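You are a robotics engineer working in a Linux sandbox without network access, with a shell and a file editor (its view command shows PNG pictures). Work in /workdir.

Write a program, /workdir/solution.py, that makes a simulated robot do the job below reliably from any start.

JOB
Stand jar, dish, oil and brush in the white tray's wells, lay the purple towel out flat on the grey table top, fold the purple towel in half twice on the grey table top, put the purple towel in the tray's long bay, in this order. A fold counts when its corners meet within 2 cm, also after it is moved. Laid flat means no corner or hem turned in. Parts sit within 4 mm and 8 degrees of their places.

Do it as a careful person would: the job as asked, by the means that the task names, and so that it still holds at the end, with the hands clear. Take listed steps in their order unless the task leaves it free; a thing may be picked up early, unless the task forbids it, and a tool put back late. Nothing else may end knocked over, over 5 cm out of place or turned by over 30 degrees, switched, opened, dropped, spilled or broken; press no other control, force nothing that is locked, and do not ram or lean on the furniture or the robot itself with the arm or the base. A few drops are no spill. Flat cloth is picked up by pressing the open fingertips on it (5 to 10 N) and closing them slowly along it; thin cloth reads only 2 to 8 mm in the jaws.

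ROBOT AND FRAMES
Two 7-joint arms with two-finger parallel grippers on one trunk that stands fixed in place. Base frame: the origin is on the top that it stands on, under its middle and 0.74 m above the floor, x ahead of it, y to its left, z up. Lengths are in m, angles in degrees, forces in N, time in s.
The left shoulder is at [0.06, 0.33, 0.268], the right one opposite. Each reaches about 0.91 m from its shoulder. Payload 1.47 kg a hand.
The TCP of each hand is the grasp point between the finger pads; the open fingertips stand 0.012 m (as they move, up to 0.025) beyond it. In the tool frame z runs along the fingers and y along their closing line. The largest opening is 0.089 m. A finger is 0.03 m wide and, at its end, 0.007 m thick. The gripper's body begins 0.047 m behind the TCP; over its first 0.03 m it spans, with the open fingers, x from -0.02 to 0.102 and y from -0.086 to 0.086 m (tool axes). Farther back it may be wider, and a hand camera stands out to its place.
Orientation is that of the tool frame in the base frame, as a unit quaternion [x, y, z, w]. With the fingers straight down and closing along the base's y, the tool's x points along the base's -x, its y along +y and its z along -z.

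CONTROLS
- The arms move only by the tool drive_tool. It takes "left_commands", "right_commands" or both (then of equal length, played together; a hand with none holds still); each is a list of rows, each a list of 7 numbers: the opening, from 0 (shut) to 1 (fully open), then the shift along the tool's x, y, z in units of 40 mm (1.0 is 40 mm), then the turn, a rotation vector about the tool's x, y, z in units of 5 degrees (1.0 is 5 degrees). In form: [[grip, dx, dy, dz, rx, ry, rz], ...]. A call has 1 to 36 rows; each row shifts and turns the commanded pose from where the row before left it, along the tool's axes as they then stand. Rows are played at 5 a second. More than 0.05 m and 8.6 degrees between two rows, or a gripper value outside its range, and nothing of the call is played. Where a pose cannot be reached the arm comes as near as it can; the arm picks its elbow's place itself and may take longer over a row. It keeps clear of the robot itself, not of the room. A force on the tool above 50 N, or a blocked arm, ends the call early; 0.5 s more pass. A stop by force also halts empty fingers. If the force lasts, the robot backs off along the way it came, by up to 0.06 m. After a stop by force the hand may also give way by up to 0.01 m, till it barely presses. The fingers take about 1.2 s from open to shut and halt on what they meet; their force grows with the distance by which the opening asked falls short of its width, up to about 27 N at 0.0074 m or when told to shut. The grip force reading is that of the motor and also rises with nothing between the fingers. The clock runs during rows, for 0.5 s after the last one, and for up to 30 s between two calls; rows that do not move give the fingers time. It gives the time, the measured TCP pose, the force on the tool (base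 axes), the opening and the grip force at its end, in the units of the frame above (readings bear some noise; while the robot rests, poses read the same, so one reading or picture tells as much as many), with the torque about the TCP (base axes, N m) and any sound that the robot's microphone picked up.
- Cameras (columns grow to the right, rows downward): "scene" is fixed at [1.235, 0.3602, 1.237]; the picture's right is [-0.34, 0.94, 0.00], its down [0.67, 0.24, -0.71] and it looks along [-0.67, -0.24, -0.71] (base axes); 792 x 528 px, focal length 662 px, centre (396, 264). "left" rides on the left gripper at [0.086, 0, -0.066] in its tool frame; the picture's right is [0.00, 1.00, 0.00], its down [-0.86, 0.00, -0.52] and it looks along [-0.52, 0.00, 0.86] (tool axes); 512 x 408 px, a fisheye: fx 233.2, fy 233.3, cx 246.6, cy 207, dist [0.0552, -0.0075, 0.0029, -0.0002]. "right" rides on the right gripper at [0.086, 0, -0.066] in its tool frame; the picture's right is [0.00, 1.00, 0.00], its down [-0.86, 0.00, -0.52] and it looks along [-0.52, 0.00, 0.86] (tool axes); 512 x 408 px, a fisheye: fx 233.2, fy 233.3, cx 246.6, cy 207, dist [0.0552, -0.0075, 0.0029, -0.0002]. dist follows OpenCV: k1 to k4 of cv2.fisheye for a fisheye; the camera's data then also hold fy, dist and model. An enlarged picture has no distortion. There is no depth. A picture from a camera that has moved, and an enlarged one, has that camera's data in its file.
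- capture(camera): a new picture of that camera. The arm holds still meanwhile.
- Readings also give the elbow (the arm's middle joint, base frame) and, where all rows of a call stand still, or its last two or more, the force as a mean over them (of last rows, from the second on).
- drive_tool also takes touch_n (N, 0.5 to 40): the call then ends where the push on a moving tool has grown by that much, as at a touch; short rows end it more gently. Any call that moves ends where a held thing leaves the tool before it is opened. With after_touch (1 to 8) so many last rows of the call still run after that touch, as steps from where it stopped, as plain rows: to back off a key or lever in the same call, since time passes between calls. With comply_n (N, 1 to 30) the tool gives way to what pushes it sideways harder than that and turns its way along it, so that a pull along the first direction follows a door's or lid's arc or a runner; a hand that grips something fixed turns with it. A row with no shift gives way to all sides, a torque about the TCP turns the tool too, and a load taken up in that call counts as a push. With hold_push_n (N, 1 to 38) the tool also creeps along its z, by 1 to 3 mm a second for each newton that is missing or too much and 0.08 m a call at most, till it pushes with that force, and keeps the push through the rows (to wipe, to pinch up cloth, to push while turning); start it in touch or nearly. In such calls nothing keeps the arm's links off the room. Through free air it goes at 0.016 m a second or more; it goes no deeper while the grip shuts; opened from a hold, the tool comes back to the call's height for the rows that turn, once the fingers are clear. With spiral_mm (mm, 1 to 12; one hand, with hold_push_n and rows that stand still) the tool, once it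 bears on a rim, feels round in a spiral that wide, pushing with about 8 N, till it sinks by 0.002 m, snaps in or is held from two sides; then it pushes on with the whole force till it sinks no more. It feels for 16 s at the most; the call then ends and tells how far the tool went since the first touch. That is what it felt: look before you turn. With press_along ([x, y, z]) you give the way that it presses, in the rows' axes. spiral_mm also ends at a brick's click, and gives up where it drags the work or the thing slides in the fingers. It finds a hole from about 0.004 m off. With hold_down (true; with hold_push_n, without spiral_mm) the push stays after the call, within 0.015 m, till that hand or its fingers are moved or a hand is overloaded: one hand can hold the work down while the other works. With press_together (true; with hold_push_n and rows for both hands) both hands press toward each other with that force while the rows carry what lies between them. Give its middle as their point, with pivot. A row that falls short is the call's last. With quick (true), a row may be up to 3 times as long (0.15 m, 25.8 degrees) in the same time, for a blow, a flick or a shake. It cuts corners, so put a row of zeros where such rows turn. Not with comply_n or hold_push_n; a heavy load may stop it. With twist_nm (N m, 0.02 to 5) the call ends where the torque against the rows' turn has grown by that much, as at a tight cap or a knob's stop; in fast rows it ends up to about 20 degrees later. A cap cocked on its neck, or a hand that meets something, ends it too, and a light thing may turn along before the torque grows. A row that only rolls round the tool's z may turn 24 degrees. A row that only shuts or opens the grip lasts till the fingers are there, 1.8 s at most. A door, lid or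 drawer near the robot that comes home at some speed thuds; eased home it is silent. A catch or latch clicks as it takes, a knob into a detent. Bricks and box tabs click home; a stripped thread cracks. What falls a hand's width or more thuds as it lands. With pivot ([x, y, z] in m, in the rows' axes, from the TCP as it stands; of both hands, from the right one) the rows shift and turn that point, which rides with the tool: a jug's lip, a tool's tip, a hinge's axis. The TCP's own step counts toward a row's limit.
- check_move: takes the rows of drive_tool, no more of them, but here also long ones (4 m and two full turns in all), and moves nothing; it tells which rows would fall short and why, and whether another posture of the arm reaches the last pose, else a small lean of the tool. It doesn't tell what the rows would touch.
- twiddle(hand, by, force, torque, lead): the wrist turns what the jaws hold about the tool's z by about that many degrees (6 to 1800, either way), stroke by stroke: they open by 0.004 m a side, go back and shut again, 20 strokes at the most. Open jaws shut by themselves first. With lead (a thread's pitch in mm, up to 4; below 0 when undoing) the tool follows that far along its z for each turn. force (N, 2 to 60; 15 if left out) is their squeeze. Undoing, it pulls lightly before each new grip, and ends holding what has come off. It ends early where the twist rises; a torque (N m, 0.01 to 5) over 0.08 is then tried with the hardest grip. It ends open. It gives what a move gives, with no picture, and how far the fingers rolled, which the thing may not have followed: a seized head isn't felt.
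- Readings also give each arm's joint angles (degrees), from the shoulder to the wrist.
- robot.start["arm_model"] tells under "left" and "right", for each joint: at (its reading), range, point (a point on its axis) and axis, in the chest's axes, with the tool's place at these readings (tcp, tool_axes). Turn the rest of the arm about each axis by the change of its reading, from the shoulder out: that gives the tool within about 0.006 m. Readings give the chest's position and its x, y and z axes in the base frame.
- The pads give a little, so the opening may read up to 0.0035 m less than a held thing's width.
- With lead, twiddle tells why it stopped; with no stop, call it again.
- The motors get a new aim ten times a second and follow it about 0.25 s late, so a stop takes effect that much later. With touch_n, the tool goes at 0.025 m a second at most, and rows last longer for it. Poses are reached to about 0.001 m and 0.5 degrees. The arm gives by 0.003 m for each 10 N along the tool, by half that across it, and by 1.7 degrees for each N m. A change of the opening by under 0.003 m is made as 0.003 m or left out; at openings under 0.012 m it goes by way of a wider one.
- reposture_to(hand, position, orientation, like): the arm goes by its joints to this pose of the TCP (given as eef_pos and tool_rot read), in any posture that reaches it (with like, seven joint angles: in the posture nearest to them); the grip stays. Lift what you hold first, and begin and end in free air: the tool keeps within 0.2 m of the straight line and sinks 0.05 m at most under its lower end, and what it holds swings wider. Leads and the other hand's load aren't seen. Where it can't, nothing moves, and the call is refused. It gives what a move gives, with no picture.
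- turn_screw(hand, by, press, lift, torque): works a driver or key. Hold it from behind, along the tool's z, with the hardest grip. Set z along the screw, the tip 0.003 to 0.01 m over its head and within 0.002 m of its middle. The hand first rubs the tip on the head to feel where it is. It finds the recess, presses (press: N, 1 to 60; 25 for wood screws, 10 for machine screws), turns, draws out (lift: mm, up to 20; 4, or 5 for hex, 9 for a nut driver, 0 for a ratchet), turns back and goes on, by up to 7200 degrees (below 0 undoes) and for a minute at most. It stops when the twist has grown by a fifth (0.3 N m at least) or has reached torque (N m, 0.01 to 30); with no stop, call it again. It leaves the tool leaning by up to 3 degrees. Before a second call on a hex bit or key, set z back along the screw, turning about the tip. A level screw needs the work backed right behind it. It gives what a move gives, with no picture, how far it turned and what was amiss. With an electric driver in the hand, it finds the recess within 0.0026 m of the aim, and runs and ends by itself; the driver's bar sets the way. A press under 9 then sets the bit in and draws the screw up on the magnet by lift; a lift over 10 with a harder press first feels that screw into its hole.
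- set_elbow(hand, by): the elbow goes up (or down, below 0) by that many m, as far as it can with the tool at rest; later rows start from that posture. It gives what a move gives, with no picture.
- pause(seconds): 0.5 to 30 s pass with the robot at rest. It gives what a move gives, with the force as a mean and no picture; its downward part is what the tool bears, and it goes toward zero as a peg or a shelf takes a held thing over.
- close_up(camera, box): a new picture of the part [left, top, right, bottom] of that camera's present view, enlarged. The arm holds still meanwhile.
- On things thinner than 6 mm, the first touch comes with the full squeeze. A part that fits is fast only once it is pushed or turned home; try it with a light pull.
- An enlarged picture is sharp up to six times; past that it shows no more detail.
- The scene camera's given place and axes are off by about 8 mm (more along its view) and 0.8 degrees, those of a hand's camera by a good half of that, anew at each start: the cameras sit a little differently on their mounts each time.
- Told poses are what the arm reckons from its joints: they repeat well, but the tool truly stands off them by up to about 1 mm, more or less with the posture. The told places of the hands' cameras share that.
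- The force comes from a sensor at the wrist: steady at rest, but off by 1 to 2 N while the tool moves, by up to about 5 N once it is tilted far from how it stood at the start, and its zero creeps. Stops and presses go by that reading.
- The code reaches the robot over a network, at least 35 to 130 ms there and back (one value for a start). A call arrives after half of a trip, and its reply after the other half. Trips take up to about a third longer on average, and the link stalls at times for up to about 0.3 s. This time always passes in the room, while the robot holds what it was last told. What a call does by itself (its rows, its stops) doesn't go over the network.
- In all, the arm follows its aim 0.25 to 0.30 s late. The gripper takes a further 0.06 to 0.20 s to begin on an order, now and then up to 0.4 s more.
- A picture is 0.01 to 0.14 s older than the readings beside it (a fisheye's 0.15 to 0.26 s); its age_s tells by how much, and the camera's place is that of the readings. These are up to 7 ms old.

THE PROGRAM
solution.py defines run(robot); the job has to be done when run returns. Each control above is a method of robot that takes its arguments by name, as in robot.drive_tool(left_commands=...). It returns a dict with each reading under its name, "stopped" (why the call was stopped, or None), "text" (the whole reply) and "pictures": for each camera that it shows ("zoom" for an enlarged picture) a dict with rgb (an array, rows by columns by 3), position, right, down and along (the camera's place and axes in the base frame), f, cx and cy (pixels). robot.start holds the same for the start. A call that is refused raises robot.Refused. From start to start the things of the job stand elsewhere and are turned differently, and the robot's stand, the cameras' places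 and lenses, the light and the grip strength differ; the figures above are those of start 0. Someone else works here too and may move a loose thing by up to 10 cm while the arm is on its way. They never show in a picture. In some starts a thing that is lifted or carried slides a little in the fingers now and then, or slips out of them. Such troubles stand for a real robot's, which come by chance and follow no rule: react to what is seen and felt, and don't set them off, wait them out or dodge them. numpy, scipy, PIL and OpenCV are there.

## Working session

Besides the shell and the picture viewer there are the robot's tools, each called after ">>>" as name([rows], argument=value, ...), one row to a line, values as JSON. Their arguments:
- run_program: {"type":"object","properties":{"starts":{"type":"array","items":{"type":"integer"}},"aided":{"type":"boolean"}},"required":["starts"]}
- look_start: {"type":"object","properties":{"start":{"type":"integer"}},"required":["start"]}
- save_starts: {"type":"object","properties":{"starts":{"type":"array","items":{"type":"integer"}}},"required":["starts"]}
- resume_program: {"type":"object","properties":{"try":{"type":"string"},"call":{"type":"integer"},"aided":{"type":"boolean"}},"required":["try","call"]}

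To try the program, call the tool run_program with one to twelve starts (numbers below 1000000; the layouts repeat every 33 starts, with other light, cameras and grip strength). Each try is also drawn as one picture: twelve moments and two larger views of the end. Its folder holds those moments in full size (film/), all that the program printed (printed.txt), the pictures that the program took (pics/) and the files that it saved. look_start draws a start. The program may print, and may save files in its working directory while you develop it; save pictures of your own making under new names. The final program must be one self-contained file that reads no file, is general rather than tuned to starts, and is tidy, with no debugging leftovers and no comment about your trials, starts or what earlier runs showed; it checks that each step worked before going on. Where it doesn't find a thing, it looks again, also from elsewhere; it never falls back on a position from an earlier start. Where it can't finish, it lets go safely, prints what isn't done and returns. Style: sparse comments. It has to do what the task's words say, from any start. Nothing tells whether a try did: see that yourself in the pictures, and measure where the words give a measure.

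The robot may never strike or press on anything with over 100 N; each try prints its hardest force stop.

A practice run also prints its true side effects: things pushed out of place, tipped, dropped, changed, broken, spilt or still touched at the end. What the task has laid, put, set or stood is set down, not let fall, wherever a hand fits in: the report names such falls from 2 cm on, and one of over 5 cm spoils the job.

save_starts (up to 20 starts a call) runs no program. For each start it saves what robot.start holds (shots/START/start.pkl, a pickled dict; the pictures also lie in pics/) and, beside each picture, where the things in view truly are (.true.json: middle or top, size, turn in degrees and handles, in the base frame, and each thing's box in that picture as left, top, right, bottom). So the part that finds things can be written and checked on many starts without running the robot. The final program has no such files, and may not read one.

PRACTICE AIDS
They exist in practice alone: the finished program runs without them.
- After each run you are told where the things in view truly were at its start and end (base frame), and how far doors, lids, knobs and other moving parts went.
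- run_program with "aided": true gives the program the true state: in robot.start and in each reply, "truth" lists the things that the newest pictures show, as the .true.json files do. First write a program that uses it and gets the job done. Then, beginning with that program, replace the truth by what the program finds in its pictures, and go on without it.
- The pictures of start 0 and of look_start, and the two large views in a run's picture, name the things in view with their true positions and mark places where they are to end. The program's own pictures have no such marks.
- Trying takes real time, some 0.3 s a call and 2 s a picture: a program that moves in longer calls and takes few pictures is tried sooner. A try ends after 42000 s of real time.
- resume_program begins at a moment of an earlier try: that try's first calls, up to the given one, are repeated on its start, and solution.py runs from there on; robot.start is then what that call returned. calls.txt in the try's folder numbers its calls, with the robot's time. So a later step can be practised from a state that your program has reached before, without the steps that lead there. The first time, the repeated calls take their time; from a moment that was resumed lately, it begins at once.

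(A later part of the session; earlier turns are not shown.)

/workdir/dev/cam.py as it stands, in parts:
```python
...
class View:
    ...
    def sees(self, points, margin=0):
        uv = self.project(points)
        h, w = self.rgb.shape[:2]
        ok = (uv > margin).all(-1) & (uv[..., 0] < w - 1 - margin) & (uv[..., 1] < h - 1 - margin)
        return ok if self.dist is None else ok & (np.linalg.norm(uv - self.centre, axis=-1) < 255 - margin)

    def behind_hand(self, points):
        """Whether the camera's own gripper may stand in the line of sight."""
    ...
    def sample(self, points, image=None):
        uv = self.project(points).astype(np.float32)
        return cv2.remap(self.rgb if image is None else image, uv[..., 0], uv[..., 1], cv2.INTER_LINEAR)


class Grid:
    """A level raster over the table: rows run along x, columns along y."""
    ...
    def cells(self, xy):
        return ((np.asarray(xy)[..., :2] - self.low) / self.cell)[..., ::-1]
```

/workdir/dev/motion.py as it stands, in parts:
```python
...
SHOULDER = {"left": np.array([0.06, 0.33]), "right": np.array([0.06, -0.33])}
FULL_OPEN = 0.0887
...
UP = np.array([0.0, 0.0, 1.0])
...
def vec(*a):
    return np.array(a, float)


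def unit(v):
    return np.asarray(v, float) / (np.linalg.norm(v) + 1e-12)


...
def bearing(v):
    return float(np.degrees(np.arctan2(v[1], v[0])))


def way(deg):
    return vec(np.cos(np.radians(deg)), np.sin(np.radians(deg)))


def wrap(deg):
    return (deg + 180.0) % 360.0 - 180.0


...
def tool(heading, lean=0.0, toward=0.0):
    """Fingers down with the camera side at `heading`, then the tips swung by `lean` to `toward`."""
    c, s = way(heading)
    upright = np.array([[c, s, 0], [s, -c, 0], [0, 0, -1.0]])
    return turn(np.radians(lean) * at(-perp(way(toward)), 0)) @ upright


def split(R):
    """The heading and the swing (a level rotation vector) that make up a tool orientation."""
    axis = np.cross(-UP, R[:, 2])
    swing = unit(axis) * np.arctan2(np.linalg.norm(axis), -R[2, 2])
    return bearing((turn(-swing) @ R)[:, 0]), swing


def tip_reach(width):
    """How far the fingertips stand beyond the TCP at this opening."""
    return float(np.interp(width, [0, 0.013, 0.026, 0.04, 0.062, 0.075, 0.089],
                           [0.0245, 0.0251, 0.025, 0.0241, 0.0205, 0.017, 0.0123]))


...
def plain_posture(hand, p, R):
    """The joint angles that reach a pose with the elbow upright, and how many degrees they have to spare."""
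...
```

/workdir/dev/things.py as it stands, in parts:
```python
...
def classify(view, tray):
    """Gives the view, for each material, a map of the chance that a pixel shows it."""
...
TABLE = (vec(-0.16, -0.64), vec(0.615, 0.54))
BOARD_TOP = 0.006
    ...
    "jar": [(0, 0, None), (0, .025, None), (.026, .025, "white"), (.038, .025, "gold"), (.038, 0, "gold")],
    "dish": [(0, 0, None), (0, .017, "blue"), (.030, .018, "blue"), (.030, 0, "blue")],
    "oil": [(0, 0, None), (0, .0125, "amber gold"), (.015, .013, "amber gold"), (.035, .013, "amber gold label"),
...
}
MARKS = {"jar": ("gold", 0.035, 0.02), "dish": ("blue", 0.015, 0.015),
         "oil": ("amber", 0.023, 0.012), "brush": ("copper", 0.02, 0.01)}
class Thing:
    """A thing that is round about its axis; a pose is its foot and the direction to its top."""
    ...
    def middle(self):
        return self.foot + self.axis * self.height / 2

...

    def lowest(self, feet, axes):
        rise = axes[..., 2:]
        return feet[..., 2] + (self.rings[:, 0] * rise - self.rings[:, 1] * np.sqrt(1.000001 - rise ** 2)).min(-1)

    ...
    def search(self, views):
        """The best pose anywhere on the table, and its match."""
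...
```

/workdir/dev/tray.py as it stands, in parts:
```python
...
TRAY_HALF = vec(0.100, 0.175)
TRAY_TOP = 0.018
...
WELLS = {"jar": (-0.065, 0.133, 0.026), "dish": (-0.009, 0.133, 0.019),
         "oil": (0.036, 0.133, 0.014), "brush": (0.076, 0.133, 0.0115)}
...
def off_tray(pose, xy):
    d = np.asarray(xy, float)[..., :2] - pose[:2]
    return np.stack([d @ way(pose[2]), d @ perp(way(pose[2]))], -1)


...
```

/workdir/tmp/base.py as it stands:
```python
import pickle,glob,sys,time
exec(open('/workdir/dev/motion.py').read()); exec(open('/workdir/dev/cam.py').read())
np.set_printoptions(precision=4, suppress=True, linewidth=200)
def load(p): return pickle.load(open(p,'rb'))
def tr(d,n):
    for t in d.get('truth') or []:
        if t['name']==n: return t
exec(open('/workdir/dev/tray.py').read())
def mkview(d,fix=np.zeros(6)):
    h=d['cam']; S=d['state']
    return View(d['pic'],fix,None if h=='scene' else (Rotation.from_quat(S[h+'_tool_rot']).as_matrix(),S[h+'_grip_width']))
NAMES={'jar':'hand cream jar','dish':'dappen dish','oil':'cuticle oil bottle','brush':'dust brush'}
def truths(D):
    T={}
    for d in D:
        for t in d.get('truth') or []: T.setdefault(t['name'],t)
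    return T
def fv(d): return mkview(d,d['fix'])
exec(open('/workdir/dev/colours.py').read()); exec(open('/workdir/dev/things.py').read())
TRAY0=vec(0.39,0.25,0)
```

View /workdir/tmp/a.jpg

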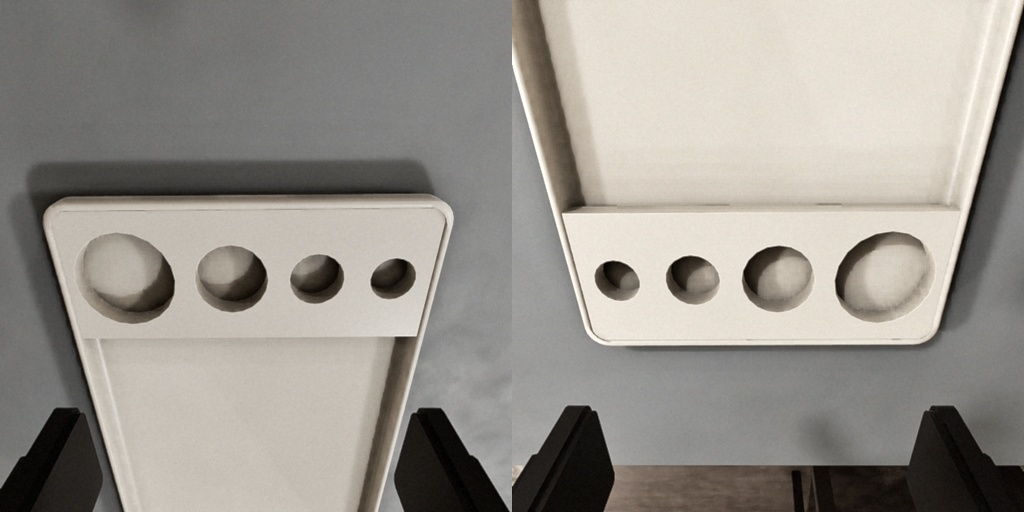

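```bash
cd /workdir && python3 - <<'E'
exec(open('/workdir/tmp/base.py').read())
S=load('shots/0/start.pkl'); print(S['arm_model']['right']['range'])
E
cat > dev/grips.py <<'E'


# ---------------------------------------------------------------- grips

def box_points(low, high, step):
    axes = [np.linspace(a, b, int(np.ceil((b - a) / step)) + 1) for a, b in zip(low, high)]
    points = np.stack(np.meshgrid(*axes), -1).reshape(-1, 3)
    return points[(np.isclose(points, low) | np.isclose(points, high)).any(1)]


HAND_BODY = np.vstack([box_points(*b) for b in (
    ((-0.02, -0.053, -0.08), (0.032, 0.053, -0.047), 0.014), ((-0.038, -0.053, -0.16), (0.039, 0.053, -0.08), 0.027),
    ((-0.058, -0.018, -0.12), (-0.038, 0.018, -0.085), 0.02), ((0.077, -0.014, -0.102), (0.114, 0.014, -0.068), 0.015),
    ((-0.04, -0.04, -0.3), (0.04, 0.04, -0.16), 0.04))])


def finger_points(width):
    half, tip = width / 2, tip_reach(width)
    knuckle = vec(0, 0.053 + 0.42 * width, -0.04 - 0.33 * width)
    link = np.linspace(vec(0, half + 0.013, tip - 0.045), knuckle, 5)
    one = np.vstack([box_points((-0.016, half, tip - 0.012), (0.016, half + 0.007, tip), 0.008),
                     box_points((-0.016, half, tip - 0.045), (0.016, half + 0.013, tip - 0.012), 0.013)]
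                    + [link + vec(x, 0, 0) for x in (-0.018, 0, 0.018)])
    return np.vstack([one, one * vec(1, -1, 1)])


class Room:
    """What a hand has to keep clear of."""

    grid = Grid(TABLE[0], TABLE[1], 0.004)

    def __init__(self):
        self.board = np.zeros(self.grid.shape, bool)
        self.cloth = np.zeros(self.grid.shape, bool)
        self.things = {name: Thing(name) for name in WELLS}

    def learn(self, views):
        for mask, material, z in ((self.board, "board", BOARD_TOP), (self.cloth, "towel", 0.015)):
            points = self.grid.points(z)
            seen = [v.sees(points, 2) & ~v.behind_hand(points) for v in views]
            votes = sum(v.sample(points, v.chance[material]) * s for v, s in zip(views, seen))
            mask[sum(seen) > 0] = (votes > 0.45 * sum(seen))[sum(seen) > 0]
            mask[:] = ndimage.binary_opening(mask, iterations=2)
        self.board[:] = filled_hull(self.board)

    def survey(self, tray):
        """Prepares the heights of what lies flat, and the distances from the towel's edge."""
        on_tray = (np.abs(off_tray(tray, self.grid.points(0))) < TRAY_HALF + 0.004).all(-1)
        self.floor = np.maximum(BOARD_TOP * ndimage.binary_dilation(self.board), TRAY_TOP * on_tray)
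        self.off_cloth = self.grid.cell * (ndimage.distance_transform_edt(~self.cloth) if self.cloth.any() else 99)
        self.off_cloth = self.off_cloth - self.grid.cell * ndimage.distance_transform_edt(self.cloth)

    def read(self, layer, points):
        j, i = np.moveaxis(np.round(self.grid.cells(points)).astype(int), -1, 0)
        return layer[i.clip(0, layer.shape[0] - 1), j.clip(0, layer.shape[1] - 1)]

    def above_floor(self, points):
        return (points[..., 2] - self.read(self.floor, points)).min(-1)

    def gaps(self, points, but=None):
        """How far these points stay from anything rigid, and from the towel."""
        rigid = [np.linalg.norm(points[..., :2] - s, axis=-1) - np.where(points[..., 2] < 0.02, 0.065, 0.052)
                 for s in SHOULDER.values()]
        rigid += [t.distance(points) for t in self.things.values() if t.foot is not None and t is not but]
        inside = self.read(self.off_cloth, points)
        soft = np.maximum(inside, points[..., 2] - np.clip(0.015 - inside, 0.015, 0.055))
        return np.min(rigid, axis=(0, -1)), soft.min(-1)


def filled_hull(mask):
    labels, n = ndimage.label(ndimage.binary_closing(mask, iterations=8))
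    if n == 0:
        return mask
    part = np.argwhere(mask & (labels == 1 + np.argmax(np.bincount(labels.ravel())[1:])))
    box = cv2.boxPoints(cv2.minAreaRect(part[:, ::-1].astype(np.float32)))
    return cv2.fillConvexPoly(np.zeros(mask.shape, np.uint8), np.round(box).astype(np.int32), 1) > 0


class Grip:
    """A hand's pose on a thing, with the thing's foot and axis in the tool's frame once it is held."""

    def __init__(self, hand, thing, p, R, opening, over_foot, score):
        self.hand, self.thing, self.p, self.R, self.opening = hand, thing, p, R, opening
        self.over_foot, self.score = over_foot, score
        self.axis = unit((thing.axis @ R) * vec(1, 0, 1))
        self.foot = ((thing.middle - p) @ R) * vec(1, 0, 1) - self.axis * thing.height / 2

    def pose_for(self, foot, axis, heading):
        """The tool's pose that brings the thing to a place; the axis lies in the heading's upright plane."""
        now = np.arctan2(axis[:2] @ way(heading), axis[2])
        lean = np.degrees(np.arctan2(self.axis[0], -self.axis[2]) - now)
        R = tool(heading, wrap(lean), heading)
        return foot - R @ self.foot, R


def plan_grip(room, hand, thing, over_foot=None):
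    """The best grip; where `over_foot` is given, the whole hand stays that far above the thing's foot."""
    low, high, width = GRIP_BANDS[thing.name]
    band = thing.foot + np.linspace(low, high, 16)[:, None] * thing.axis
    shifts = np.array([(u, 0, v) for u in np.arange(-0.015, 0.016, 0.003) for v in np.arange(-0.034, 0.016, 0.002)])
    shut = np.vstack([HAND_BODY, finger_points(width)])
    first = bearing(thing.axis) if not thing.stands else radial(hand, thing.foot)
    found = []
    for heading in first + np.arange(0, 360, 10):
        for lean in (0, 8, -8, 15, -15, 22, -22, 29, -29, 35, -35, 42, -42, 50, 57, 64):
            R = tool(heading, lean, heading)
            skew = abs(R[:, 1] @ thing.axis)
            pitch = np.degrees(np.arccos(-R[:, 2] @ thing.axis))
            if skew > 0.37 or plain_posture(hand, band[8] - 0.012 * R[:, 2], R)[1] < -4:
                continue
            p = band.mean(0) + shifts @ R.T
            seen = (band - p[:, None]) @ R
            held = ((np.abs(seen[..., 0]) < 0.015) & (np.abs(seen[..., 2] - 0.003) < 0.021)).mean(1) * (high - low)
            above = (p - thing.foot) @ thing.axis + (shut @ (thing.axis @ R)).min()
            palm = ((thing.points() @ R[:, 2]).min() - p @ R[:, 2]) + 0.047
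            ok = (held > 0.009) & (p[:, 2] + (shut @ R[2]).min() > 0.002) & (palm > 0.005)
            ok &= above > (-1 if over_foot is None else over_foot)
            worth = np.minimum(held, 0.024) * 600 - 150 * np.abs(seen[:, 8, 0]) + 12 * (above > 0.003)
            for k in np.flatnonzero(ok)[np.argsort(-worth[ok])]:
                if room.above_floor(p[k] + shut @ R.T) > 0.0015:
                    found.append((worth[k] - 12 * skew - pitch / 30 - abs(lean) / 30, p[k], R, above[k], skew))
                    break
    best = None
    for worth, p, R, above, skew in sorted(found, key=lambda f: -f[0]):
        if best and worth < best.score:
            break
        spare = min(plain_posture(hand, p + UP * z, R)[1] for z in (0, HOVER))
        for play in (0.022, 0.012) if spare > 0 else ():
            opening = min(2 * thing.radius + play + skew * thing.height / 2, FULL_OPEN)
            rigid, soft = room.gaps(p + np.vstack([HAND_BODY, finger_points(opening)]) @ R.T, thing)
            score = worth - 100 * (0.022 - play) - max(0.014 - rigid, 0) * 900 - max(0.006 - soft, 0) * 500
            score -= max(8 - spare, 0) / 4
            if rigid > 0.002 and (not best or score > best.score):
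                best = Grip(hand, thing, p, R, opening, above, score)
    return best
E
python3 - <<'E'
s=open('/workdir/dev/things.py').read()
s=s.replace('''"dish": [(0, 0, None), (0, .017, "blue"), (.030, .018, "blue"), (.030, 0, "blue")],''','''"dish": [(0, 0, None), (0, .017, "blue"), (.015, .018, "blue bristle"), (.030, .018, "blue"), (.030, 0, "blue")],''')
s=s.replace('''MARKS = {''','''GRIP_BANDS = {"jar": (0.006, 0.036, 0.05), "dish": (0.005, 0.029, 0.036),
              "oil": (0.006, 0.042, 0.026), "brush": (0.004, 0.038, 0.021)}
HOVER = 0.09
MARKS = {''')
s=s.replace('''    def lowest(self''','''    def distance(self, points):
        d = points - self.foot
        h = d @ self.axis
        off = np.sqrt(np.maximum((d * d).sum(-1) - h * h, 0)) - np.interp(h, *self.rings[1:-1].T)
        beyond = np.maximum(-h, h - self.height)
        return np.where((off > 0) & (beyond > 0), np.hypot(off, beyond), np.maximum(off, beyond))

    def lowest(self''')
open('/workdir/dev/things.py','w').write(s)
E
cat >> tmp/base.py <<'E'
exec(open('/workdir/dev/grips.py').read())
def radial(hand, xy): return bearing(np.asarray(xy)[:2] - SHOULDER[hand])
E
cat > tmp/t_plan.py <<'E'
exec(open('/workdir/tmp/base.py').read())
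for f in sorted(glob.glob('/workdir/runs/03[56]_start*/views.pkl')):
    D=load(f); T=truths(D); V=[classify(fv(d),TRAY0) for d in D if d['tag']=='items' and d['pic']['rgb'].shape[0]==512]
    room=Room(); room.learn(V); room.survey(TRAY0)
    for n,th in room.things.items(): th.foot,th.axis,q=th.search(V)
    print(f[14:25],'board',room.board.sum()*16e-6)
    for n,th in room.things.items():
        t0=time.time(); g=plan_grip(room,'right',th)
        if g is None: print('    ',n,'NONE'); continue
        hd,sw=split(g.R); lean=np.degrees(np.arcsin(g.R[:2,2]@way(hd)))
        print('    %-5s r%.2f tilt%3.0f | sc %5.1f hd%5.0f lean%4.0f pitch%5.0f over%4.0f open%3.0f foot'%(n,np.linalg.norm(th.middle[:2]-SHOULDER['right']),np.degrees(np.arccos(th.axis[2])),g.score,wrap(hd-radial('right',g.p)),lean,np.degrees(np.arctan2(g.axis[0],-g.axis[2])),g.over_foot*1000,g.opening*1000),np.round(g.foot*1000),'gaps',np.round(1000*np.array(room.gaps(g.p+np.vstack([HAND_BODY,finger_points(g.opening)])@g.R.T,th))),'%.1fs'%(time.time()-t0))
E
python3 tmp/t_plan.py
```

```text
[[-175.0, 175.0], [-116.0, 118.0], [-175.0, 175.0], [-3.0, 181.0], [-175.0, 175.0], [-95.0, 178.0], [-175.0, 175.0]]
035_start0/ board 0.024064
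    jar   r0.19 tilt 14 | sc  24.7 hd   58 lean -22 pitch   -8 over   6 open 72 foot [ 3.  0. 31.] gaps [85. 91.] 0.3s
    dish  r0.18 tilt 24 | sc  20.1 hd   21 lean -15 pitch  -39 over   3 open 58 foot [17. -0. 29.] gaps [58. 61.] 0.2s
    oil   r0.30 tilt  1 | sc  26.3 hd   80 lean   0 pitch   -1 over  17 open 48 foot [ 0.  0. 42.] gaps [49. 79.] 0.4s
    brush r0.23 tilt 86 | sc  18.4 hd -107 lean -15 pitch   70 over   5 open 58 foot [-26.   0.  29.] gaps [ 60. 172.] 0.1s
035_start1/ board 0.022816
    jar   r0.26 tilt 14 | sc  25.8 hd   69 lean  -8 pitch    6 over   7 open 72 foot [-2.  0. 31.] gaps [18. 74.] 0.4s
    dish  r0.18 tilt 18 | sc  24.7 hd   57 lean -22 pitch   -4 over   3 open 58 foot [ 1.  0. 29.] gaps [ 18. 143.] 0.3s
    oil   r0.18 tilt  1 | sc  24.9 hd   29 lean -22 pitch  -21 over   6 open 48 foot [ 9.  0. 34.] gaps [23. 71.] 0.3s
    brush r0.31 tilt 86 | sc  22.9 hd   15 lean -15 pitch   71 over   3 open 51 foot [-23.   0.  29.] gaps [98. 24.] 0.1s
035_start2/ board 0.024256
    jar   r0.21 tilt  3 | sc  24.8 hd   29 lean -15 pitch  -14 over   3 open 73 foot [ 5.  0. 30.] gaps [26. 62.] 0.4s
    dish  r0.25 tilt  8 | sc  26.1 hd   30 lean  -8 pitch   -0 over   4 open 58 foot [ 0.  0. 29.] gaps [22. 32.] 0.3s
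    oil   r0.19 tilt  1 | sc  24.3 hd  113 lean  29 pitch   28 over  10 open 48 foot [-11.   0.  39.] gaps [14. 64.] 0.4s
    brush r0.19 tilt 87 | sc  13.5 hd   70 lean  50 pitch  -37 over   4 open 64 foot [10.  0. 42.] gaps [ 54. 190.] 0.1s
036_start11 board 0.021168
    jar   r0.24 tilt  2 | sc  25.9 hd   20 lean  -8 pitch   -6 over  11 open 72 foot [ 2.  0. 35.] gaps [85. 82.] 0.4s
    dish  r0.19 tilt 18 | sc  22.3 hd    0 lean -22 pitch  -40 over   3 open 58 foot [17. -0. 29.] gaps [16. 44.] 0.3s
    oil   r0.12 tilt 94 | sc   8.1 hd   -1 lean -22 pitch -116 over-153 open 48 foot [22. -0.  9.] gaps [14. 68.] 0.1s
    brush r0.29 tilt 87 | sc  22.4 hd  -46 lean -15 pitch   72 over   5 open 51 foot [-26.   0.  29.] gaps [101.  57.] 0.1s
036_start13 board 0.024735999999999998
    jar   r0.23 tilt  1 | sc  25.6 hd   10 lean  -8 pitch   -8 over   8 open 72 foot [ 3.  0. 33.] gaps [24. 64.] 0.5s
    dish  r0.27 tilt 22 | sc  25.5 hd   10 lean -22 pitch    0 over   4 open 58 foot [-0. -0. 29.] gaps [36. 12.] 0.3s
    oil   r0.16 tilt 92 | sc  13.4 hd  -76 lean  50 pitch  -43 over   4 open 61 foot [14.  0. 42.] gaps [ 24. 200.] 0.1s
    brush r0.30 tilt  3 | sc  26.3 hd   10 lean   0 pitch    3 over  11 open 51 foot [-1.  0. 37.] gaps [57. 37.] 0.4s
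036_start17 board 0.022816
    jar   r0.19 tilt  3 | sc  25.0 hd  131 lean  22 pitch   19 over   6 open 72 foot [-7.  0. 32.] gaps [61. 80.] 0.3s
    dish  r0.16 tilt 17 | sc  20.7 hd   21 lean -22 pitch  -38 over   4 open 58 foot [17. -0. 29.] gaps [37. 44.] 0.3s
    oil   r0.29 tilt 92 | sc  23.2 hd    5 lean -22 pitch   70 over   6 open 48 foot [-23.   0.  28.] gaps [22. 21.] 0.1s
    brush r0.29 tilt 86 | sc  22.9 hd  -11 lean -15 pitch   71 over   3 open 51 foot [-23.  -0.  29.] gaps [19. 30.] 0.1s
036_start20 board 0.024239999999999998
    jar   r0.27 tilt  4 | sc  26.2 hd   50 lean   0 pitch    4 over   5 open 72 foot [-1.  0. 29.] gaps [47. 23.] 0.4s
    dish  r0.21 tilt 13 | sc  25.3 hd  -29 lean -15 pitch   -2 over   4 open 58 foot [-2.  0. 29.] gaps [105. 120.] 0.3s
    oil   r0.23 tilt  2 | sc  25.4 hd   39 lean -15 pitch  -13 over  14 open 48 foot [ 5.  0. 41.] gaps [34. 57.] 0.4s
    brush r0.12 tilt 90 | sc   5.3 hd   -0 lean -22 pitch -112 over-135 open 51 foot [22.  0. 10.] gaps [11. 48.] 0.1s
036_start21 board 0.022816
    jar   r0.19 tilt 11 | sc  25.1 hd   29 lean -22 pitch  -12 over   3 open 72 foot [ 4.  0. 29.] gaps [ 69. 116.] 0.4s
    dish  r0.23 tilt  4 | sc  25.7 hd   30 lean  -8 pitch   -4 over   3 open 58 foot [ 1.  0. 29.] gaps [30. 41.] 0.4s
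    oil   r0.17 tilt  4 | sc  21.9 hd   38 lean -29 pitch  -26 over  10 open 39 foot [10.  0. 40.] gaps [13. 50.] 0.6s
    brush r0.19 tilt  0 | sc  24.8 hd  -39 lean -22 pitch  -22 over   5 open 51 foot [ 8.  0. 33.] gaps [18. 61.] 0.4s
036_start23 board 0.023792
    jar   r0.23 tilt 12 | sc  24.9 hd -130 lean  15 pitch   27 over   6 open 72 foot [-9.  0. 33.] gaps [ 31. 108.] 0.4s
    dish  r0.22 tilt 26 | sc  22.6 hd    0 lean -15 pitch  -41 over   4 open 58 foot [17. -0. 29.] gaps [29. 61.] 0.2s
    oil   r0.30 tilt 87 | sc  23.3 hd   16 lean -22 pitch   65 over   7 open 48 foot [-22.   0.  30.] gaps [47. 14.] 0.1s
    brush r0.32 tilt 88 | sc  23.0 hd  -48 lean -22 pitch   66 over   4 open 51 foot [-19.   0.  29.] gaps [34. 68.] 0.1s
036_start24 board 0.022816
    jar   r0.16 tilt 15 | sc  23.7 hd  -20 lean -22 pitch  -37 over   4 open 72 foot [13.  0. 31.] gaps [46. 41.] 0.3s
    dish  r0.24 tilt 24 | sc  22.3 hd   42 lean  -8 pitch  -32 over   4 open 58 foot [18. -0. 28.] gaps [32. 42.] 0.3s
    oil   r0.13 tilt 95 | sc   3.5 hd   24 lean -29 pitch -124 over-190 open 38 foot [20.  0.  6.] gaps [ 9. 25.] 0.1s
    brush r0.16 tilt 90 | sc   0.6 hd -141 lean  22 pitch  112 over-134 open 41 foot [-20.   0.  12.] gaps [ 5. 75.] 0.2s
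036_start28 board 0.024224
    jar   r0.26 tilt  7 | sc  26.0 hd   30 lean  -8 pitch   -2 over   6 open 72 foot [ 1.  0. 29.] gaps [67. 28.] 0.4s
    dish  r0.26 tilt  6 | sc  26.0 hd   20 lean  -8 pitch   -2 over   4 open 58 foot [ 0. -0. 29.] gaps [60. 31.] 0.4s
    oil   r0.18 tilt  4 | sc  25.0 hd   19 lean -22 pitch  -18 over   5 open 48 foot [ 7.  0. 33.] gaps [33. 43.] 0.3s
    brush r0.13 tilt 87 | sc   8.1 hd  -25 lean -22 pitch -109 over-124 open 51 foot [23.  0. 13.] gaps [20. 39.] 0.1s
036_start30 board 0.023808
    jar   r0.15 tilt  8 | sc  24.0 hd  -19 lean -29 pitch  -37 over   4 open 72 foot [13. -0. 31.] gaps [14. 48.] 0.3s
    dish  r0.29 tilt 20 | sc  25.7 hd   39 lean -15 pitch    5 over   3 open 58 foot [-1. -0. 29.] gaps [58. 43.] 0.4s
    oil   r0.30 tilt 91 | sc  23.2 hd   -2 lean -22 pitch   69 over   7 open 48 foot [-22.   0.  29.] gaps [60. 19.] 0.1s
    brush r0.19 tilt 87 | sc  17.9 hd  -95 lean -29 pitch   58 over   3 open 58 foot [-18.   0.  33.] gaps [ 67. 206.] 0.1s
036_start31 board 0.023968
    jar   r0.17 tilt 13 | sc  25.2 hd    0 lean -22 pitch   -9 over  10 open 72 foot [ 3. -0. 35.] gaps [27. 44.] 0.3s
    dish  r0.20 tilt 26 | sc  22.3 hd    0 lean -15 pitch  -40 over   3 open 58 foot [17. -0. 29.] gaps [25. 38.] 0.2s
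    oil   r0.31 tilt 74 | sc  19.8 hd  -11 lean  -8 pitch   65 over   3 open 44 foot [-22.   0.  28.] gaps [67.  4.] 0.1s
    brush r0.32 tilt 84 | sc  16.0 hd    8 lean -15 pitch   69 over   4 open 51 foot [-20.   0.  28.] gaps [56. -9.] 0.1s
036_start4/ board 0.024208
    jar   r0.17 tilt  4 | sc  24.9 hd   19 lean -22 pitch  -18 over   6 open 72 foot [ 7.  0. 32.] gaps [30. 57.] 0.3s
    dish  r0.22 tilt 23 | sc  22.2 hd -129 lean  22 pitch   45 over   3 open 58 foot [-18.   0.  28.] gaps [16. 82.] 0.3s
    oil   r0.15 tilt  3 | sc  23.9 hd   -0 lean -29 pitch  -27 over  10 open 50 foot [11.  0. 39.] gaps [15. 31.] 0.4s
    brush r0.26 tilt  5 | sc  26.0 hd   20 lean  -8 pitch   -3 over   9 open 51 foot [ 1.  0. 35.] gaps [23. 54.] 0.4s
036_start7/ board 0.023504
    jar   r0.18 tilt 11 | sc  25.1 hd   29 lean -22 pitch  -11 over   7 open 72 foot [ 4.  0. 33.] gaps [ 46. 114.] 0.3s
    dish  r0.18 tilt 21 | sc  22.4 hd   21 lean -22 pitch  -43 over   4 open 58 foot [18. -0. 28.] gaps [34. 46.] 0.3s
    oil   r0.29 tilt 91 | sc  23.2 hd   18 lean -22 pitch   69 over   7 open 48 foot [-22.   0.  29.] gaps [71. 11.] 0.1s
    brush r0.21 tilt  5 | sc  25.4 hd   29 lean -15 pitch  -10 over   9 open 51 foot [ 4.  0. 37.] gaps [63. 63.] 0.4s
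```

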